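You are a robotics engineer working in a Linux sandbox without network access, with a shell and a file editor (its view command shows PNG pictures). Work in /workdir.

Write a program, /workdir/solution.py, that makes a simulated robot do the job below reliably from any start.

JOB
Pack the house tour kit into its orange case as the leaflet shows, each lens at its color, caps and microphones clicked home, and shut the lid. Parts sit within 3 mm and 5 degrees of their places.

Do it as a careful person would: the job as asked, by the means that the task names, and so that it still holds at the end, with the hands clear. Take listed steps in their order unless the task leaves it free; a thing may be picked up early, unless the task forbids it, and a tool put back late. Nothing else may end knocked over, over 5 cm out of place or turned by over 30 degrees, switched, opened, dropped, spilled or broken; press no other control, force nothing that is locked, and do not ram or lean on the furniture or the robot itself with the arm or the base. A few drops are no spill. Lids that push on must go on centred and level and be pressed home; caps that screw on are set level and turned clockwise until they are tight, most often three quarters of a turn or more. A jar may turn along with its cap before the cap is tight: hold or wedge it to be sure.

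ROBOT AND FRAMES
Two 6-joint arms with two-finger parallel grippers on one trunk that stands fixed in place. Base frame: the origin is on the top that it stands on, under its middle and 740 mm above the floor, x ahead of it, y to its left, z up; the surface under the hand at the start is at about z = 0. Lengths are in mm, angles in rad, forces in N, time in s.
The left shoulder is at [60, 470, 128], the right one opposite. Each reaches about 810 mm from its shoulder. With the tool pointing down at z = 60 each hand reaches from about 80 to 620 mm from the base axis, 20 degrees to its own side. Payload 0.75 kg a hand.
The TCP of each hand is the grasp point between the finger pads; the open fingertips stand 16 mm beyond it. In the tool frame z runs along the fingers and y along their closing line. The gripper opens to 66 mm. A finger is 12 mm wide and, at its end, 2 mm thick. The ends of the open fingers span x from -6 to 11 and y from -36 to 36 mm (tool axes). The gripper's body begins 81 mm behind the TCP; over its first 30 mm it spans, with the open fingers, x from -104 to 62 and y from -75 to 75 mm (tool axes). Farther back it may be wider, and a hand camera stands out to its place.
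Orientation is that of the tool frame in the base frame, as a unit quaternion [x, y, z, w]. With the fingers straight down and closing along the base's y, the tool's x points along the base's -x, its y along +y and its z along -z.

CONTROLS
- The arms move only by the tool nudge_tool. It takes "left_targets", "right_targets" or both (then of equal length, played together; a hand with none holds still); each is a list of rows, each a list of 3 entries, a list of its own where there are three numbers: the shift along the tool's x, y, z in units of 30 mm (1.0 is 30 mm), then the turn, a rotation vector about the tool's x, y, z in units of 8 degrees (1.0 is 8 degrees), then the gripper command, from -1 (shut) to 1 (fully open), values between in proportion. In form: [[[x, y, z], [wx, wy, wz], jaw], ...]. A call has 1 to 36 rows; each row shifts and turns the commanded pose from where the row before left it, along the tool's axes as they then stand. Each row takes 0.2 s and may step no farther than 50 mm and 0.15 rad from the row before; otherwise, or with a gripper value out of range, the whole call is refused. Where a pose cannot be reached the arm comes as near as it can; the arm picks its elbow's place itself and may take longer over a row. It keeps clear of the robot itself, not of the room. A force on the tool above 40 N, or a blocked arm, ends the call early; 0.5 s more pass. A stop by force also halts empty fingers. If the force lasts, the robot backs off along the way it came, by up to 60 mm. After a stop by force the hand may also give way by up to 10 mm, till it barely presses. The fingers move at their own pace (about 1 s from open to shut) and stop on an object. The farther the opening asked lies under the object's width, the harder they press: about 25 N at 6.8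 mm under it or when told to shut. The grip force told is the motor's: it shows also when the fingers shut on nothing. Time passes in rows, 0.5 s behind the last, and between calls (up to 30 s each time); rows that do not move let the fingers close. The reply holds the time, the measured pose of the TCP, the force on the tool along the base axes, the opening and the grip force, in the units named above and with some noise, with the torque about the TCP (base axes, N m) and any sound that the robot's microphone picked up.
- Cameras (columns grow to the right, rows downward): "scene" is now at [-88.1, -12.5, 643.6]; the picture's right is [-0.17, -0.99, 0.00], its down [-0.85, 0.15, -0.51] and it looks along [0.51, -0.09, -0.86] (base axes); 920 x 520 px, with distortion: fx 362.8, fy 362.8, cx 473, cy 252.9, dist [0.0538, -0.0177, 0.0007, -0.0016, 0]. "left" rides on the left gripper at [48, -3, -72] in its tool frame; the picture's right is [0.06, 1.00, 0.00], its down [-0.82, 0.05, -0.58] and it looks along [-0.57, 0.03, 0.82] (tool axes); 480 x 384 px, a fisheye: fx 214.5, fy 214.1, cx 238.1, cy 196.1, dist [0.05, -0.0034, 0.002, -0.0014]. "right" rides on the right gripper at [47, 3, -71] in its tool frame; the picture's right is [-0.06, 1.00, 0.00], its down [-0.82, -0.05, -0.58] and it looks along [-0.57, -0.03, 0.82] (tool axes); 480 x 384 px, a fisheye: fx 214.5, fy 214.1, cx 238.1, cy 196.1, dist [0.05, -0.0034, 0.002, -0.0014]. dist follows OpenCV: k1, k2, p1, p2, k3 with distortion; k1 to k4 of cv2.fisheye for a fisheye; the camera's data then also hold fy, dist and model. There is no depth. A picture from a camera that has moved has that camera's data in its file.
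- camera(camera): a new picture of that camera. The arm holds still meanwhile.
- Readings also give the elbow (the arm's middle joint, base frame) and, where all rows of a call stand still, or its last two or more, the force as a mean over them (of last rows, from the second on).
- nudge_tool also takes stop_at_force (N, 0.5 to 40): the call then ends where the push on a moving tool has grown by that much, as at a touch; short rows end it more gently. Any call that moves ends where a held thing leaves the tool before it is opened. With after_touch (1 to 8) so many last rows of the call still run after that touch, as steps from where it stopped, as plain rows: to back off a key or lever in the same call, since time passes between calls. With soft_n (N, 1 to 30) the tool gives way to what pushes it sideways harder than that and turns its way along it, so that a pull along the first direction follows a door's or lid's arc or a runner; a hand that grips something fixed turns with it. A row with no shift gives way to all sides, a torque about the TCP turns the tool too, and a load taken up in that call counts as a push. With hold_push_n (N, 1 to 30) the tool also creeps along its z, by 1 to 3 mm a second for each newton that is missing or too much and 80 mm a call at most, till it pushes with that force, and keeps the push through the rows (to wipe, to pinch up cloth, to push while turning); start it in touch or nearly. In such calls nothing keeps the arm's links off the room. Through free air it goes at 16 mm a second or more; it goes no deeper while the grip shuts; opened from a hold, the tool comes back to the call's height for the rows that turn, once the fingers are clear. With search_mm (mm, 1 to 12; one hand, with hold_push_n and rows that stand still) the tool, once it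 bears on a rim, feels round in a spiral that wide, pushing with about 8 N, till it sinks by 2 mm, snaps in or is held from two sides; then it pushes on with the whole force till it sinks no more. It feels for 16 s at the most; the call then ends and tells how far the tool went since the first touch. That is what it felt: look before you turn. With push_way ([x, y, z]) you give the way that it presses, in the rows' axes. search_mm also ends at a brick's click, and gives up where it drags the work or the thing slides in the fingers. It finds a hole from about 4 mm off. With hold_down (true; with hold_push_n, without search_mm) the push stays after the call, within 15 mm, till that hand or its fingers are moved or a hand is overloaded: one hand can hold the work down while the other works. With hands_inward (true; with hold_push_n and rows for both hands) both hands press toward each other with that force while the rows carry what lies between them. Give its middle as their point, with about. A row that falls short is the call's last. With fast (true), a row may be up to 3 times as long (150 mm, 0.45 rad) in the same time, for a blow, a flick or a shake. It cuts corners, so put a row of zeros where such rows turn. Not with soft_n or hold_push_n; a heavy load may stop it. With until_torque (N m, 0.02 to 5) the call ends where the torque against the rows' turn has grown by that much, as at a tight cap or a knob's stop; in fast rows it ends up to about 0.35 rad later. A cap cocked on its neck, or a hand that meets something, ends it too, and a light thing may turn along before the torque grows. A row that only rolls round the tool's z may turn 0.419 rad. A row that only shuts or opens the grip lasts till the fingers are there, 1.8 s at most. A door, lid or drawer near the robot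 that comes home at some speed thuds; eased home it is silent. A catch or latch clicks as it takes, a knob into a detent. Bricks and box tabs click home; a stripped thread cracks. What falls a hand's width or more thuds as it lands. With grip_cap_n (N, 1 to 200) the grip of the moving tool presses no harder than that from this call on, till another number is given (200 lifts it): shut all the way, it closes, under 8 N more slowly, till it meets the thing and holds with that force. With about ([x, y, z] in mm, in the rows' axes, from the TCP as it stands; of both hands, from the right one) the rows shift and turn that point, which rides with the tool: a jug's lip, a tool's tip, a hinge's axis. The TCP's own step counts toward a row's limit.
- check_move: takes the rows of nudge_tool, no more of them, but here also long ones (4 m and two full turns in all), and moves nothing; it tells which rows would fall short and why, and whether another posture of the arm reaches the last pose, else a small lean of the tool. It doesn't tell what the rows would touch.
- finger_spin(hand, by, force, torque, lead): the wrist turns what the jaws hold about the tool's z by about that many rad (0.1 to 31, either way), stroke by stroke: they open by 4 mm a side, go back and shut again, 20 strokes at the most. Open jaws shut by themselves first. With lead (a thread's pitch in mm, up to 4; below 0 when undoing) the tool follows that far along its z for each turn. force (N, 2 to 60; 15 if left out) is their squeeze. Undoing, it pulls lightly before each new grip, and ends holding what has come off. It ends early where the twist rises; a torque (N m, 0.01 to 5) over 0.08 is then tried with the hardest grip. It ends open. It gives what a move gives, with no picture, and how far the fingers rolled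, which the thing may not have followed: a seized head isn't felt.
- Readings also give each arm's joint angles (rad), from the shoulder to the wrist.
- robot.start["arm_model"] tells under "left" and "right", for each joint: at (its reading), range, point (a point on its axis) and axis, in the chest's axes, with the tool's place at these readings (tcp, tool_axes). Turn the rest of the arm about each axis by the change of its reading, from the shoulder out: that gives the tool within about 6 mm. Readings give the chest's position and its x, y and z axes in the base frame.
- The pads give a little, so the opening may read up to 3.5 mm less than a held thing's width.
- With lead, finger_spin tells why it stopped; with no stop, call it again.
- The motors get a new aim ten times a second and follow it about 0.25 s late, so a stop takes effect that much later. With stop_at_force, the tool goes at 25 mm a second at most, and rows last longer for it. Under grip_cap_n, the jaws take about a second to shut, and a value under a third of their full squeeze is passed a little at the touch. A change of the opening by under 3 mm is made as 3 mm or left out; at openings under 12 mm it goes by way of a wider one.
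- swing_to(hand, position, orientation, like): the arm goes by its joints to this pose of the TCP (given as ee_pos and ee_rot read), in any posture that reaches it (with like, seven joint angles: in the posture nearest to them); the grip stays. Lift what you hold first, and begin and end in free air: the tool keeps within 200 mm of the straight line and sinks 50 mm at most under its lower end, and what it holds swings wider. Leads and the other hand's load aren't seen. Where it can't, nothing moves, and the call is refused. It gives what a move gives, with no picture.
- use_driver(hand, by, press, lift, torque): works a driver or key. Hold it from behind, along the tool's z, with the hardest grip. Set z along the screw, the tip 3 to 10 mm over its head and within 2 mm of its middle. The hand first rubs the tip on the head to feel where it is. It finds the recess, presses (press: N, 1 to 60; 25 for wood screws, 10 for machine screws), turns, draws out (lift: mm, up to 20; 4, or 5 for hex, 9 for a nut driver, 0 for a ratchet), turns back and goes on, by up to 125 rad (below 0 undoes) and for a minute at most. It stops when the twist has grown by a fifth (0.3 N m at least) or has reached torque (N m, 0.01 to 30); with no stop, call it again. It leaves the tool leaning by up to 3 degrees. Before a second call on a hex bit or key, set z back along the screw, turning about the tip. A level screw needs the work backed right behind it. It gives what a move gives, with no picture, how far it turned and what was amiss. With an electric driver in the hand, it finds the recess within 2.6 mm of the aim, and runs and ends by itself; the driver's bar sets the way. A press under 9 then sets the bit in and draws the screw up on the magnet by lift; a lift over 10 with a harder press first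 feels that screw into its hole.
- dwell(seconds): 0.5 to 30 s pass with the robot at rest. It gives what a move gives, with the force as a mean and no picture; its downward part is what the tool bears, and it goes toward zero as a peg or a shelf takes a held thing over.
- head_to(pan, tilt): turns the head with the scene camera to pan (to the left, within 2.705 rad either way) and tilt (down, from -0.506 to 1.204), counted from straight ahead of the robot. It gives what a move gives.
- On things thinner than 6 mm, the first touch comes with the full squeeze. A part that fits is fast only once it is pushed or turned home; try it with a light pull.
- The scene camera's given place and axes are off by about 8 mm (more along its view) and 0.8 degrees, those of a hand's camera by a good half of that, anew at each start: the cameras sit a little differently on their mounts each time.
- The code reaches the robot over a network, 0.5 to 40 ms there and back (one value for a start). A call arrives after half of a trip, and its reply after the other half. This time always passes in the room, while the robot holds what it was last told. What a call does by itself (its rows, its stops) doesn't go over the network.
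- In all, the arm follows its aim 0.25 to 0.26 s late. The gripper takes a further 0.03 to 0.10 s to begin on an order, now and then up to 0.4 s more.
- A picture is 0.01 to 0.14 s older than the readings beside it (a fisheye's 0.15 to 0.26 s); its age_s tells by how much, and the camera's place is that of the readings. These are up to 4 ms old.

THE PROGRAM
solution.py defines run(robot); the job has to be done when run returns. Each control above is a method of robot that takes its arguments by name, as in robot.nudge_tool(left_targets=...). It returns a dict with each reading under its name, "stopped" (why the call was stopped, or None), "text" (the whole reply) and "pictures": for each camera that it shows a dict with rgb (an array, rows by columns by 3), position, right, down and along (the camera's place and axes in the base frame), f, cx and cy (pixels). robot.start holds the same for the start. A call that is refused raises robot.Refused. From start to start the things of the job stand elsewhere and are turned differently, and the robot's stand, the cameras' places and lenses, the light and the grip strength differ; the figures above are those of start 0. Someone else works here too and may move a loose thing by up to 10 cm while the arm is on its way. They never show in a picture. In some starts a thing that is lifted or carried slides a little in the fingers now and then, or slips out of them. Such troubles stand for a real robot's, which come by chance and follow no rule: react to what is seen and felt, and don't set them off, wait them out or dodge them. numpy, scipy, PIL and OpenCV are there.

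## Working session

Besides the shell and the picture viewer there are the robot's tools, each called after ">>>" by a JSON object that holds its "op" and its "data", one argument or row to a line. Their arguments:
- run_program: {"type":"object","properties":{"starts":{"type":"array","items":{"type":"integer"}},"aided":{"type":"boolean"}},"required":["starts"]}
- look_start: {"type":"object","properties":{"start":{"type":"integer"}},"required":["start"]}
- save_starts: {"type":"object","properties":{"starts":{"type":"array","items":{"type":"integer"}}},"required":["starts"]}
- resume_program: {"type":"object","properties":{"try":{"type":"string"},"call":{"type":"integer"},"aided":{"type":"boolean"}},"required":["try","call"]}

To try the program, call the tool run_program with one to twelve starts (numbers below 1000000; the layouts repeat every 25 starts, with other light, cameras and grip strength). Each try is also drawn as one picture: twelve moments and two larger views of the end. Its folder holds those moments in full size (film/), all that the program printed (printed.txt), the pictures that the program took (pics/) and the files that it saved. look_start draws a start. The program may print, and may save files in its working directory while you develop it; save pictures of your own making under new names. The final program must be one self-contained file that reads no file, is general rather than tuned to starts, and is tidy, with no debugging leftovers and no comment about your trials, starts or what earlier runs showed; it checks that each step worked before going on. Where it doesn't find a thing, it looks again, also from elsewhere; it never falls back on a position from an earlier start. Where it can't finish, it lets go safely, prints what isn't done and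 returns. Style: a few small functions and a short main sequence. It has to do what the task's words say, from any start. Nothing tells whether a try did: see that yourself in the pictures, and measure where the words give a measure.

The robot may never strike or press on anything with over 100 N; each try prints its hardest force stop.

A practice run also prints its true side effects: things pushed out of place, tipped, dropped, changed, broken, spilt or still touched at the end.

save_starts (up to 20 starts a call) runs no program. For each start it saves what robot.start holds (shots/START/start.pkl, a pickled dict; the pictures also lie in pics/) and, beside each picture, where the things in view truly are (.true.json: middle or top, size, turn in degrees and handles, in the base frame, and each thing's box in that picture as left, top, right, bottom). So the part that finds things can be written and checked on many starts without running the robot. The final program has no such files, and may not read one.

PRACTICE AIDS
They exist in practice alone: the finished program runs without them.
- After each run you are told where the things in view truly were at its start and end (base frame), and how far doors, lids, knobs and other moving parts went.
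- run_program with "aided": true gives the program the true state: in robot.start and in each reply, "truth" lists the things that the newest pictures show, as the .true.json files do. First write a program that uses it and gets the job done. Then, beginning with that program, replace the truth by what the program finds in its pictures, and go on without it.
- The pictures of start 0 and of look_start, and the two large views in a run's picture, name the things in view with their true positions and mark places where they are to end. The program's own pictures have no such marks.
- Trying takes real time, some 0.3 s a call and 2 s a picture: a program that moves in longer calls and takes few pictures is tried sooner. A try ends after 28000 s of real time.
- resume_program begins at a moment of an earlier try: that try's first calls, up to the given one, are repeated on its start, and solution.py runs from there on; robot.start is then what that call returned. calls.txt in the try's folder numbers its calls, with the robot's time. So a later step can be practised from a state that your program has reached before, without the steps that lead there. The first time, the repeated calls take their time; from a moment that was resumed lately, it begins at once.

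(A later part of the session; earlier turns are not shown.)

View /workdir/v/a.png

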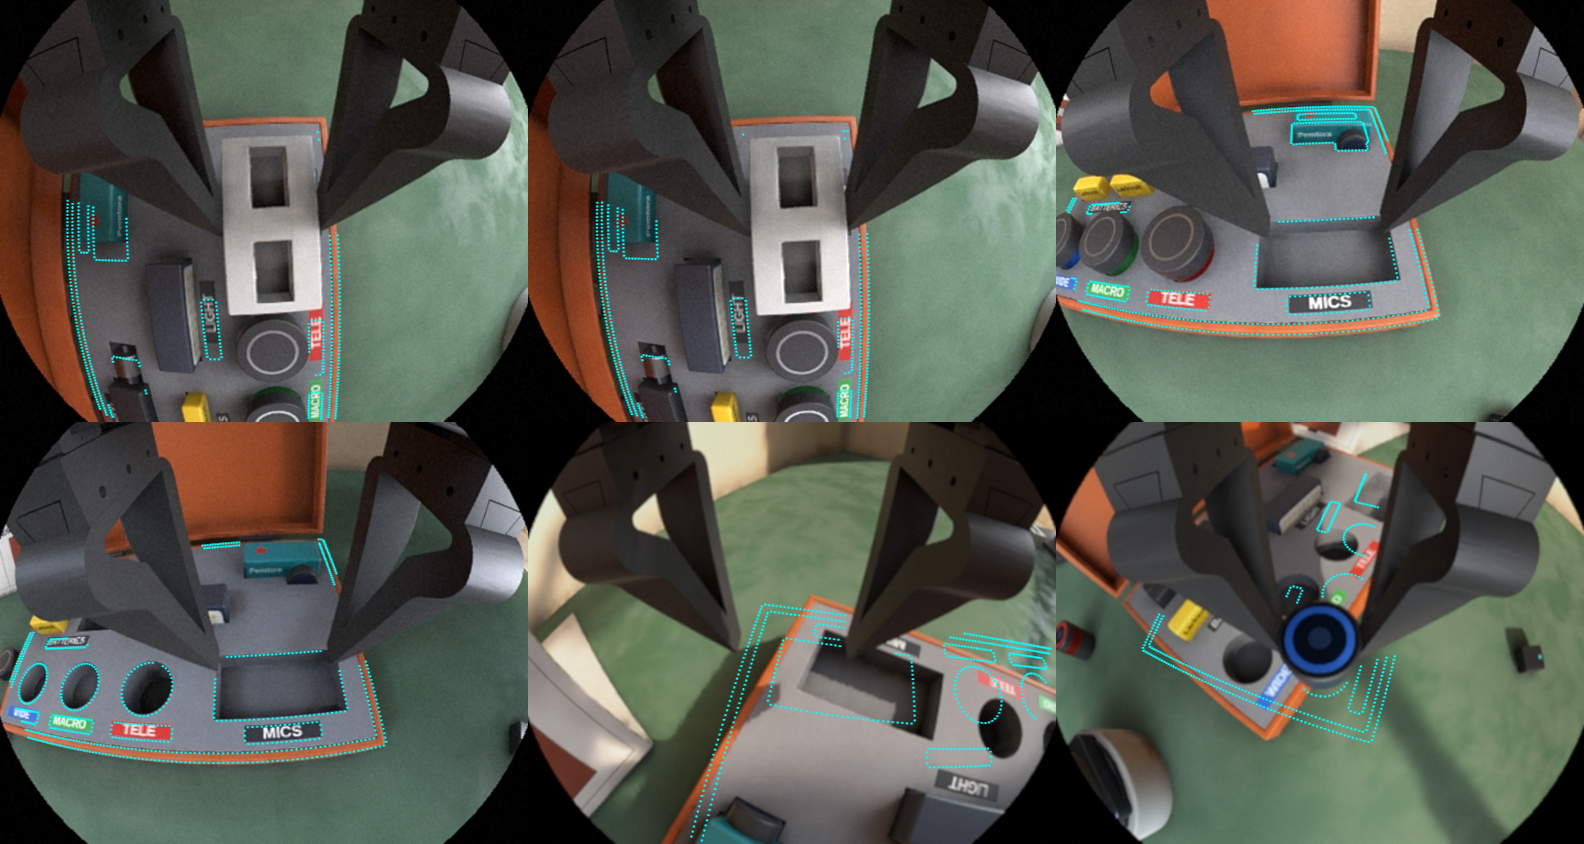

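```bash
cd /workdir && wc -l src/* && cat src/10_geometry.py src/20_shapes.py src/30_kit.py src/40_pictures.py
```

```text
  101 src/10_geometry.py
  119 src/20_shapes.py
  136 src/30_kit.py
  136 src/40_pictures.py
  188 src/45_finding.py
  206 src/50_arm.py
  152 src/55_room.py
   83 src/60_calibration.py
  244 src/70_bench.py
  131 src/75_planning.py
  168 src/80_handling.py
   85 src/83_sliding.py
   74 src/85_lid.py
   79 src/90_main.py
 1902 total
"""Pack the house tour kit into its case as the leaflet shows, and shut the lid.

Lengths are in mm, angles in rad; a pose is a 4 x 4 matrix, in the base frame unless its name or
its comment says otherwise. The main sequence is at the end of the file.
"""
import collections
import contextlib
import copy
import itertools

import cv2
import numpy as np
from scipy.spatial.transform import Rotation

X, Y, Z = 0, 1, 2
DEG = np.pi / 180


class Setback(Exception):
    """A step did not work out; it may be tried again."""


class Failure(Exception):
    """The job cannot be finished."""


# ---------------------------------------------------------------- poses and fitting

def turn(axis, angle):
    """The pose (or stack of poses) that turns by angle about a coordinate axis."""
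    pose = np.broadcast_to(np.eye(4), np.shape(angle) + (4, 4)).copy()
    i, j = (axis + 1) % 3, (axis + 2) % 3
    pose[..., i, i] = pose[..., j, j] = np.cos(angle)
    pose[..., j, i] = np.sin(angle)
    pose[..., i, j] = -pose[..., j, i]
    return pose


def shift(x=0.0, y=0.0, z=0.0):
    """The pose (or stack of poses) that shifts by x, y, z."""
    pose = np.broadcast_to(np.eye(4), np.broadcast(x, y, z).shape + (4, 4)).copy()
    pose[..., X, 3], pose[..., Y, 3], pose[..., Z, 3] = x, y, z
    return pose


def twist(six):
    """The pose (or stack of poses) of a shift and a rotation vector."""
    six = np.asarray(six, float)
    pose = shift(six[..., 0], six[..., 1], six[..., 2])
    pose[..., :3, :3] = Rotation.from_rotvec(six[..., 3:]).as_matrix()
    return pose


def untwist(pose):
    return np.concatenate([pose[..., :3, 3], Rotation.from_matrix(pose[..., :3, :3]).as_rotvec()], -1)


def inverse(pose):
    return np.linalg.inv(pose)


def rotate(pose, vectors):
    return vectors @ np.swapaxes(pose[..., :3, :3], -1, -2)


def apply(pose, points):
    return rotate(pose, points) + pose[..., None, :3, 3]


def origin(pose):
    return pose[..., :3, 3]


def length(vectors):
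    return np.linalg.norm(vectors, axis=-1)


def unit(vectors):
    return vectors / (length(vectors)[..., None] + 1e-9)


def dot(a, b):
    return (a * b).sum(-1)


def grid(*axes):
    """All combinations of the values of the axes, one in each row."""
    return np.stack(np.meshgrid(*axes, indexing="ij"), -1).reshape(-1, len(axes)).astype(float)


def solve(misfit, spread, guess=None, outlier=2.0, rounds=4):
    """Robust least squares for values that are expected within spread of zero."""
    spread = np.asarray(spread, float)
    scaled = np.zeros(len(spread)) if guess is None else guess / np.maximum(spread, 1e-9)
    steps = np.eye(len(spread))
    for _ in range(rounds):
        now = misfit(scaled * spread)
        slope = np.stack([(misfit((scaled + 1e-3 * step) * spread) - now) / 1e-3 for step in steps], 1)
        weighted = slope.T / (1 + (now / outlier) ** 2)
        scaled = scaled - np.linalg.solve(weighted @ slope + steps, weighted @ now + scaled)
    return scaled * spread
# ---------------------------------------------------------------- shapes

def rectangle(width, depth, x=0.0, y=0.0):
    return np.array([(-1, -1), (1, -1), (1, 1), (-1, 1)]) * (width / 2, depth / 2) + (x, y)


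def circle(diameter, x=0.0, y=0.0):
    angles = np.arange(0, 360, 9 if diameter > 15 else 30) * DEG
    return np.c_[np.cos(angles), np.sin(angles)] * diameter / 2 + (x, y)


def at_height(outline, z):
    return np.c_[outline, np.full(len(outline), z)]


def edge_samples(start, end, one_side, other_side, fillet=0.0, spacing=2.5):
    """Points along an edge; each with the edge's direction, its faces' normals and its fillet."""
    count = max(1, int(length(end - start) / spacing))
    points = start + np.outer((np.arange(count) + 0.7) / (count + 0.4), end - start)
    rest = np.r_[unit(end - start), one_side, other_side, fillet]
    return np.c_[points, np.tile(rest, (count, 1))]


class Prism:
    """A convex outline, drawn out from z = low to z = high of a frame, with rounded edges."""

    def __init__(self, outline, low, high, colour, fillet=0.0, frame=np.eye(4)):
        self.colour = colour
        along = unit(np.roll(outline, -1, 0) - outline)
        out = np.c_[along[:, Y], -along[:, X]]
        before = np.roll(out, 1, 0)
        core = outline - fillet * (out + before) / (1 + dot(out, before))[:, None]
        self.corners = apply(frame, np.vstack([at_height(outline, low), at_height(outline, high)]))
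        self.normals = rotate(frame, np.vstack([at_height(out, 0), (0, 0, -1), (0, 0, 1)]))
        self.reach = (self.corners @ self.normals.T).max(0)
        foot, top = (apply(frame, at_height(core, z)) for z in (low + fillet, high - fillet))
        sides, down, up = self.normals[:-2], self.normals[-2], self.normals[-1]
        edges = []
        for i in range(len(outline)):
            edges.append(edge_samples(top[i - 1], top[i], sides[i - 1], up, fillet))
            if high > low:
                edges.append(edge_samples(foot[i - 1], foot[i], sides[i - 1], down, fillet))
                edges.append(edge_samples(foot[i], top[i], sides[i - 1], sides[i], fillet))
        self.edges = np.vstack(edges)
        self.flat, self.round = high == low, len(outline) > 8
        near, far = np.r_[outline.min(0), low], np.r_[outline.max(0), high]
        self.middle, self.half = frame @ shift(*(near + far) / 2), (far - near) / 2
        self.radius = self.half[X] if self.round else 0.0

    def entry(self, points, eye, margin):
        """Where the sight from the eye (0) to each point (1) enters the prism, grown by margin; else inf."""
        rate = self.normals @ (points - eye).T + 1e-9
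        crossing = (self.reach + margin - self.normals @ eye)[:, None] / rate
        enter = np.where(rate < 0, crossing, 0).max(0)
        return np.where(enter < np.where(rate > 0, crossing, np.inf).min(0), enter, np.inf)


def balls_in(low, high, radius):
    """Balls (x, y, z, radius) that fill a box."""
    axes = [np.linspace(a + radius, b - radius, 1 + int(np.ceil((b - a - 2 * radius) / (1.4 * radius))))
            for a, b in zip(low, high)]
    return grid(*axes, [radius])


def mark(outline, z, colour, frame=np.eye(4)):
    """A flat patch on a face that looks along the frame's z."""
    patch = Prism(outline, z, z, colour, frame=frame)
    patch.edges[:, 6:9] = patch.edges[:, 9:12]
    return patch


class Shape:
    """Prisms and the flat marks on them."""

    def __init__(self, *prisms):
        self.prisms = prisms
        self.solids = [prism for prism in prisms if not prism.flat]
        self.edges = np.vstack([prism.edges for prism in prisms])
        corners = np.vstack([prism.corners for prism in prisms])
        self.corners, self.low, self.high = corners, corners.min(0), corners.max(0)

    def hides(self, points, eye, margin):
        return np.any([np.zeros(len(points))] + [solid.entry(points, eye, margin) < 1 for solid in self.solids], 0)

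    def first_met(self, points, eye):
        """Which prism the sight from the eye through each of the points meets first; -1 for none."""
        entries = np.array([prism.entry(points, eye, 0.02 * i * prism.flat) for i, prism in enumerate(self.prisms)])
        return np.where(np.isfinite(entries).any(0), entries.argmin(0), -1)

    def outline(self, eye):
        """Points on the edges that show from the eye, and the edges' directions, shortened where they are soft."""
        core, along, one, other, fillet = np.split(self.edges, [3, 6, 9, 12], 1)
        sight = unit(eye - core)
        facing = np.c_[dot(one, sight), dot(other, sight)]
        contour = (facing.min(1) < 0) & (facing.max(1) > 0)
        crease = (facing.min(1) > 0.15) & (abs(dot(one, other) - 0.25) < 0.5)
        marked = (facing.min(1) > 0.25) & (dot(one, other) > 0.999)
        grazing = unit(np.cross(along, sight))
        grazing *= np.sign(dot(grazing, one + other))[:, None]
        points = core + fillet * np.where(contour[:, None], grazing, unit(one + other))
        shown = np.flatnonzero(contour | crease | marked)
        shown = shown[~self.hides(points[shown], eye, -0.6)]
        return points[shown], (along / (1 + 2 * fillet * crease[:, None]))[shown]


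def corner_shift(shape, pose, other):
    """How far a shape's corners lie apart, at the most, between two poses."""
    return length(apply(pose, shape.corners) - apply(other, shape.corners)).max()


class Body:
    """A shape at a pose."""

    def __init__(self, name, shape, pose=None):
        self.name, self.shape, self.pose = name, shape, pose

    def hides(self, points, eye, margin=1.5):
        local = apply(inverse(self.pose), np.vstack([points, eye]))
        return self.shape.hides(local[:-1], local[-1], margin)
# ---------------------------------------------------------------- the kit, as the leaflet shows it
# The case's frame: origin under its middle, x to the right, y toward the hinge.

PINCH = np.array([3.5, 0.0, 15.0])      # middle of the fingertips' line of contact, tool frame
AT_PINCH = shift(*PINCH)
FOAM = 36.0
HINGE = shift(0, 93, FOAM)
LID_OPEN = 105 * DEG
FACING_FRONT = turn(X, 90 * DEG)        # its z looks along -y
LENS_HOLES = (-105, -50, 5)

POCKETS = [
    *(circle(35, x, -48) for x in LENS_HOLES),
    rectangle(73, 39, 85, -48), rectangle(67, 23, 22, 8), rectangle(35, 14, -105, 4), rectangle(35, 14, -55, 4),
    np.array([(-116.5, 37.5), (-33, 37.5), (-33, 41.2), (-3.3, 41.2),
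              (-3.3, 62.8), (-33, 62.8), (-33, 66.5), (-116.5, 66.5)]),
    np.array([(65.5, 38.5), (98.3, 38.5), (98.3, 29.2), (122.2, 29.2),
              (122.2, 38.5), (124.5, 38.5), (124.5, 65.5), (65.5, 65.5)])]
LABELS = [*(rectangle(40, 9, x, -75) for x in LENS_HOLES), rectangle(40, 9, 85, -76),
          rectangle(40, 9, 22, -12), rectangle(50, 9, -80, -12), rectangle(50, 9, 95, 74.5),
          rectangle(50, 9, -75, 75)]
FOAM_TOP = Shape(*(mark(outline, FOAM, None) for outline in
                   [rectangle(280, 180), rectangle(270, 170), *POCKETS, *LABELS]))
CASE = Shape(Prism(rectangle(280, 180), 0, FOAM, "orange"), mark(rectangle(272, 172), FOAM, "grey"))
LID = Shape(Prism(rectangle(280, 180, 0, -93), 24, 28, "orange"),
            *(Prism(rectangle(4, 180, x, -93), 0, 24, "orange") for x in (-138, 138)),
            *(Prism(rectangle(272, 4, 0, y), 0, 24, "orange") for y in (-5, -181)),
            Prism(rectangle(60, 17, 0, -191.5), 18, 22, "dark"))
LEANING = turn(X, 63 * DEG)
LEAFLET = Shape(Prism(rectangle(420, 297, 0, 148.5), -5, 0, "white", frame=LEANING))
LEAFLET_FOOT = Shape(Prism(rectangle(420, 100, 0, 50), -1, 0, "white", frame=LEANING),
                     *(mark(rectangle(78, 48, x, 52), 0, "orange", LEANING) for x in (-153, -27, 122)))
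WALL = Shape(Prism(rectangle(2000, 100, 0, 50), 0, 900, None))


def lid_pose(case_pose, angle):
    return case_pose @ HINGE @ turn(X, -np.asarray(angle))


OPEN_CASE = Shape(*CASE.prisms, *(Prism(rectangle(*2 * plate.half[:2]), -plate.half[Z], plate.half[Z], plate.colour,
                                        frame=lid_pose(np.eye(4), LID_OPEN) @ plate.middle) for plate in LID.solids))


class Kind:
    """A sort of part. Its frame has its origin under its first prism and, when packed, the case's axes.

    It looks the same after each of its spins, and can lie on the table in each of its rests,
    of which one is the usual one.
    A grip is a pose of the tool in its frame; the fingertips go bite deep beside it, and
    keep aside from its middle by so much along x.
    """

    def __init__(self, name, prisms, spins=1, bite=10.0, aside=0.0, usual=0):
        self.name, self.shape, block = name, Shape(*prisms), prisms[0]
        self.size, self.middle, self.round = 2 * block.half, origin(block.middle), block.round
        self.usual = usual
        self.centre = (self.shape.low + self.shape.high) / 2
        self.spins = turn(Z, np.arange(spins) * 360 / spins * DEG)
        self.rests = [shift(z=-apply(face, self.shape.corners)[:, Z].min()) @ face for face in
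                      [*turn(X, np.array([0, -90, 180, 90]) * DEG), *turn(Y, np.array([90, -90]) * DEG)]]
        self.rests = np.array(self.rests[:3 if self.round else 6]) @ shift(*-self.middle * (1, 1, 0))
        self.rests[:, :2, 3] -= apply(self.rests, self.middle[None])[:, 0, :2]
        grips = []
        for axis, hand in ((X, turn(Z, 90 * DEG)), (Y, np.eye(4)), (Z, turn(X, 90 * DEG))):
            if self.size[axis] < 60 and not (self.round and axis == Y):
                sideways = [other for other in (X, Y, Z) if other != axis and (other == Z or not self.round)]
                pinches = [np.zeros(3), *(sign * (block.half - bite) * np.eye(3)[other]
                                          for other in sideways for sign in (1, -1))]
                pinches = [pinch + (aside * (axis != X and not pinch[X]), 0, 0) for pinch in pinches]
                for pinch, flip, pitch in itertools.product(pinches, (0, 180), range(0, 360, 15)):
                    pose = shift(*self.middle + pinch) @ hand @ turn(Y, pitch * DEG) @ turn(Z, flip * DEG)
                    grips.append((pose @ shift(*-PINCH), self.size[axis], length(pinch[:2]),
                                  ((block.half + pinch * np.sign(pose[:3, Z])) / (abs(pose[:3, Z]) + 1e-6)).min()))
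        self.grips, self.widths, levers, bites = (np.array(each) for each in zip(*grips))
        self.awkwardness = self.widths / 40 + levers / 10 + np.maximum(9 - bites, 0) / 2

    def stands_round(self, pose):
        return self.round and abs(pose[Z, Z]) > 0.9


def lens(colour, height):
    return Kind(colour + " lens", [
        Prism(circle(34), 0, height, "dark", 1.2), Prism(circle(34.1), height - 20, height - 10, colour),
        mark(circle(28.8), height, colour), mark(circle(21.9), height, "glass"), mark(circle(9.5), height, "navy")], 24)


ALONG_X = turn(Z, 90 * DEG) @ FACING_FRONT
BLUE_LENS, GREEN_LENS, RED_LENS = lens("blue", 34), lens("green", 30), lens("red", 42)
CAP = Kind("cap", [Prism(circle(38.8), 0, 12, "dark", 1.2)], 24, bite=8.0)
BATTERY = Kind("battery", [Prism(rectangle(34, 13), 0, 40, "yellow", 1.4)], 2)
LIGHT = Kind("light", [Prism(rectangle(66, 22), 0, 42, "dark", 1.0),
                       mark(rectangle(60, 36.5, 0, 21), 11, "white", FACING_FRONT)])
CAMERA = Kind("camera", [Prism(rectangle(58, 26), 0, 42, "teal", 1.0), mark(circle(8, -17, 0), 42, "red"),
                         Prism(circle(22, 15, 26), 13, 22, "dark", frame=FACING_FRONT)], aside=-8.0)
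TRIPOD = Kind("tripod", [Prism(rectangle(81.6, 27.6), 0, 27.8, "dark", 1.5),
                         Prism(circle(11.5, 0, 14), 41, 49, "dark", frame=ALONG_X),
                         Prism(circle(20, 0, 14), 49, 65, "grey", 0.5, frame=ALONG_X)], bite=9.0)
CHARGER = Kind("charger", [Prism(rectangle(72, 38), 0, 26, "white", 0.3),
                           *(mark(rectangle(25, 15, x), 26, "dark") for x in (-18.5, 18.5))], 2, bite=7.0)
MIC = Kind("microphone", [Prism(rectangle(23.8, 13.8), 0, 27.8, "dark", 1.4),
                          mark(circle(4, 0, 22.5), 7, "cyan", FACING_FRONT)], bite=8.0, usual=1)

# A part's foot goes in at the height rim of the case's frame, and sinks by depth.
Place = collections.namedtuple("Place", "kind x y rim depth clicks")
PLACES = [
    Place(TRIPOD, -74.75, 52, FOAM, 16, False), Place(CAMERA, 95, 52, FOAM, 26, False),
    Place(LIGHT, 22, 8, FOAM, 26, False), *(Place(BATTERY, x, 4, FOAM, 25, False) for x in (-105, -55)),
    *(Place(kind, x, -48, FOAM, kind.size[Z] - 16, False)
      for kind, x in zip((BLUE_LENS, GREEN_LENS, RED_LENS), LENS_HOLES)),
    *(Place(CAP, x, -48, 52, 8, True) for x in LENS_HOLES),
    Place(CHARGER, 85, -48, FOAM, 16, False), *(Place(MIC, x, -48, 46, 14, True) for x in (66.5, 103.5))]
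KINDS = list(dict.fromkeys(place.kind for place in PLACES))


def seat_of(place, lift=0.0):
    """The pose of a packed part in the case's frame, lifted from there."""
    return shift(place.x, place.y, place.rim - place.depth + lift)


class Part(Body):
    """A loose part that has been seen, and how well its colours matched."""

    def __init__(self, kind, quality, pose):
        super().__init__(kind.name, kind.shape, pose)
        self.kind, self.quality = kind, quality
        self.checked = False            # whether it was seen from close by, and which way it faces

    @property
    def centre(self):
        return apply(self.pose, self.kind.centre[None])[0]

    def overlaps(self, other, eye):
        """Whether the two take up the same spot of the table, or of a picture taken from the eye."""
        outlines = [cv2.convexHull(np.float32(apply(part.pose, part.shape.corners)[:, :2])) for part in (self, other)]
        return (cv2.intersectConvexConvex(*outlines)[0] > 0.2 * min(map(cv2.contourArea, outlines))
                or other.hides(self.centre[None], eye)[0] or self.hides(other.centre[None], eye)[0])
# ---------------------------------------------------------------- pictures

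class Picture:
    """A camera's picture with the camera's pose; blind marks the pixels that tell nothing."""

    def __init__(self, shot, pose=None):
        self.rgb = np.asarray(shot["rgb"], np.float32)
        self.focus = np.array([shot["f"], shot["fy"]])
        self.centre = np.array([shot["cx"], shot["cy"]])
        self.dist = np.asarray(shot["dist"], float)
        self.fisheye = shot["model"] == "fisheye"
        self.pose = pose
        if pose is None:
            self.pose = shift(*shot["position"])
            axes = np.c_[shot["right"], shot["down"], shot["along"]]
            self.pose[:3, :3] = Rotation.from_matrix(axes).as_matrix()
        self.smooth = cv2.GaussianBlur(self.rgb, (0, 0), 0.7)
        self.blind = np.zeros(self.rgb.shape[:2], np.uint8)
        self.blind[:3] = self.blind[-3:] = self.blind[:, :3] = self.blind[:, -3:] = 1
        if self.fisheye:
            rows, columns = np.indices(self.blind.shape)
            self.blind[np.hypot(columns - columns.mean(), rows - rows.mean()) > 235] = 1

    @property
    def eye(self):
        return origin(self.pose)

    def project(self, points):
        x, y, z = np.moveaxis((points - self.eye) @ self.pose[:3, :3], -1, 0)
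        k = self.dist
        if self.fisheye:
            radius = np.hypot(x, y) + 1e-9
            angle = np.arctan2(radius, z)
            scale = angle * np.polyval([k[3], k[2], k[1], k[0], 1], np.minimum(angle, 1.5) ** 2) / radius
            return np.stack([x * scale, y * scale], -1) * self.focus + self.centre
        x, y = x / np.maximum(z, 1), y / np.maximum(z, 1)
        square = np.minimum(x * x + y * y, 4)
        scale = np.polyval([k[4], k[1], k[0], 1], square) + 2 * (k[2] * y + k[3] * x)
        return np.stack([x * scale + k[3] * square, y * scale + k[2] * square], -1) * self.focus + self.centre

    def far_points(self, pixels):
        """Points on the pixels' lines of sight: where these meet the table, or 2 m off."""
        undistort = cv2.fisheye.undistortPoints if self.fisheye else cv2.undistortPoints
        scaled = (np.reshape(pixels, (-1, 1, 2)) - self.centre) / self.focus
        sight = unit(rotate(self.pose, at_height(undistort(scaled, np.eye(3), self.dist)[:, 0], 1)))
        return self.eye + sight * self.eye[Z] / np.maximum(-sight[:, Z:], self.eye[Z] / 2000)

    def covered(self, bodies, margin):
        """The pixels that are blind or that show one of the bodies, grown by margin."""
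        height, width = self.blind.shape
        points = self.far_points(grid(np.arange(1, height, 3), np.arange(1, width, 3))[:, ::-1])
        hidden = np.any([np.zeros(len(points))] + [body.hides(points, self.eye, margin) for body in bodies], 0)
        hidden = hidden.reshape((height + 1) // 3, -1).astype(np.uint8)
        return cv2.resize(hidden, (width, height), interpolation=cv2.INTER_NEAREST) | self.blind

    def lookup(self, image, pixels):
        column, row = np.moveaxis(np.rint(pixels).astype(int), -1, 0)
        return image[row.clip(0, image.shape[0] - 1), column.clip(0, image.shape[1] - 1)]

    def sees(self, points):
        return self.lookup(self.blind, self.project(points)) == 0

    def across(self, points, along):
        """The pixels of edge points and the picture's direction across the edge at each."""
        pixels = self.project(points)
        return pixels, unit(self.project(points + 0.2 * along) - pixels)[..., ::-1] * (1, -1)

    def contrast(self, points, along, masked=True):
        """How plainly the picture shows edges at the points: a mean along the last axis."""
        soft = cv2.GaussianBlur(np.log(self.rgb + 10), (0, 0), 1.5)
        counted = 1 - self.blind[..., None] * masked
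        soft_x, soft_y = cv2.Sobel(soft, -1, 1, 0) * counted, cv2.Sobel(soft, -1, 0, 1) * counted
        pixels, normal = self.across(points, along)
        slope = self.lookup(soft_x, pixels) * normal[..., :1] + self.lookup(soft_y, pixels) * normal[..., 1:]
        return np.sqrt(np.minimum(length(slope), 1.0)).mean(-1)

    def nearest_edges(self, points, along, reach):
        """The picture's edges within reach (pixels) of edge points: pixels, normals, strengths."""
        pixels, normal = self.across(points, along)
        offsets = np.arange(-reach - 1, reach + 1.01, 0.5)
        profile = 0
        for aside in (-1, 0, 1):
            line = (pixels + aside * normal[:, ::-1] * (1, -1))[:, None] + offsets[:, None] * normal[:, None]
            profile += cv2.remap(self.smooth, line.astype(np.float32), None, cv2.INTER_CUBIC) / 3
        slope = length(profile[:, 2:] - profile[:, :-2])
        before, here, after = slope[:, :-2], slope[:, 1:-1], slope[:, 2:]
        offsets = offsets[2:-2]
        merit = ((here >= before) & (here >= after)) * np.sqrt(here) * np.exp(-0.5 * (offsets / reach) ** 2)
        best = np.arange(len(pixels)), merit.argmax(1)
        between = (before - after)[best] / np.minimum((before - 2 * here + after)[best], -1e-6) / 4
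        found = pixels + (offsets[best[1]] + between.clip(-0.25, 0.25))[:, None] * normal
        return found, normal, here[best] * (merit[best] > 0)


def visible_outline(picture, shape, pose, blockers):
    """The edge points of a shape at a pose, and their directions, that the picture can show."""
    points, along = shape.outline(origin(inverse(pose) @ picture.pose))
    points, along = apply(pose, points), rotate(pose, along)
    shown = picture.sees(points)
    for blocker in blockers:
        shown[shown] = ~blocker.hides(points[shown], picture.eye)
    return points[shown], along[shown]


def search_edges(picture, shape, pose, pivot, twists, blockers=()):
    """Among the twists of the pose about pivot, the pose whose edges show best."""
    points, along = visible_outline(picture, shape, pose, blockers)
    if len(points) < 12:
        return pose
    every = slice(None, None, 1 + len(points) // 160)
    moves = pivot @ twist(twists) @ inverse(pivot)
    return moves[picture.contrast(apply(moves, points[every]), rotate(moves, along[every])).argmax()] @ pose


def fit_edges(picture, shape, expected, pivot, spread, blockers=(), guess=None, reaches=(6, 4, 3, 2, 2)):
    """Fit a shape's pose to the picture's edges; spread tells how far it may twist about pivot.

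    Gives the pose and the share of its visible edges that the picture bears out.
    """
    back = inverse(pivot)
    pose = expected if guess is None else guess
    six = untwist(back @ pose @ inverse(expected) @ pivot)
    for reach in reaches:
        points, along = visible_outline(picture, shape, pose, blockers)
        if len(points) < 12:
            return expected, 0.0
        found, normal, strength = picture.nearest_edges(points, along, reach)
        local = apply(back @ expected @ inverse(pose), points)
        weight = length(along) * np.minimum(strength / 8, 1) * min(1, (60 / len(points)) ** 0.5)

        def gaps(six):
            return dot(picture.project(apply(pivot @ twist(six), local)) - found, normal)

        six = solve(lambda six: gaps(six) * weight * 6 / reach, spread, six, 1.5 * weight + 1e-6, 3)
        pose = pivot @ twist(six) @ back @ expected
    return pose, np.average((abs(gaps(six)) < 0.8) & (strength > 3), weights=length(along))
```

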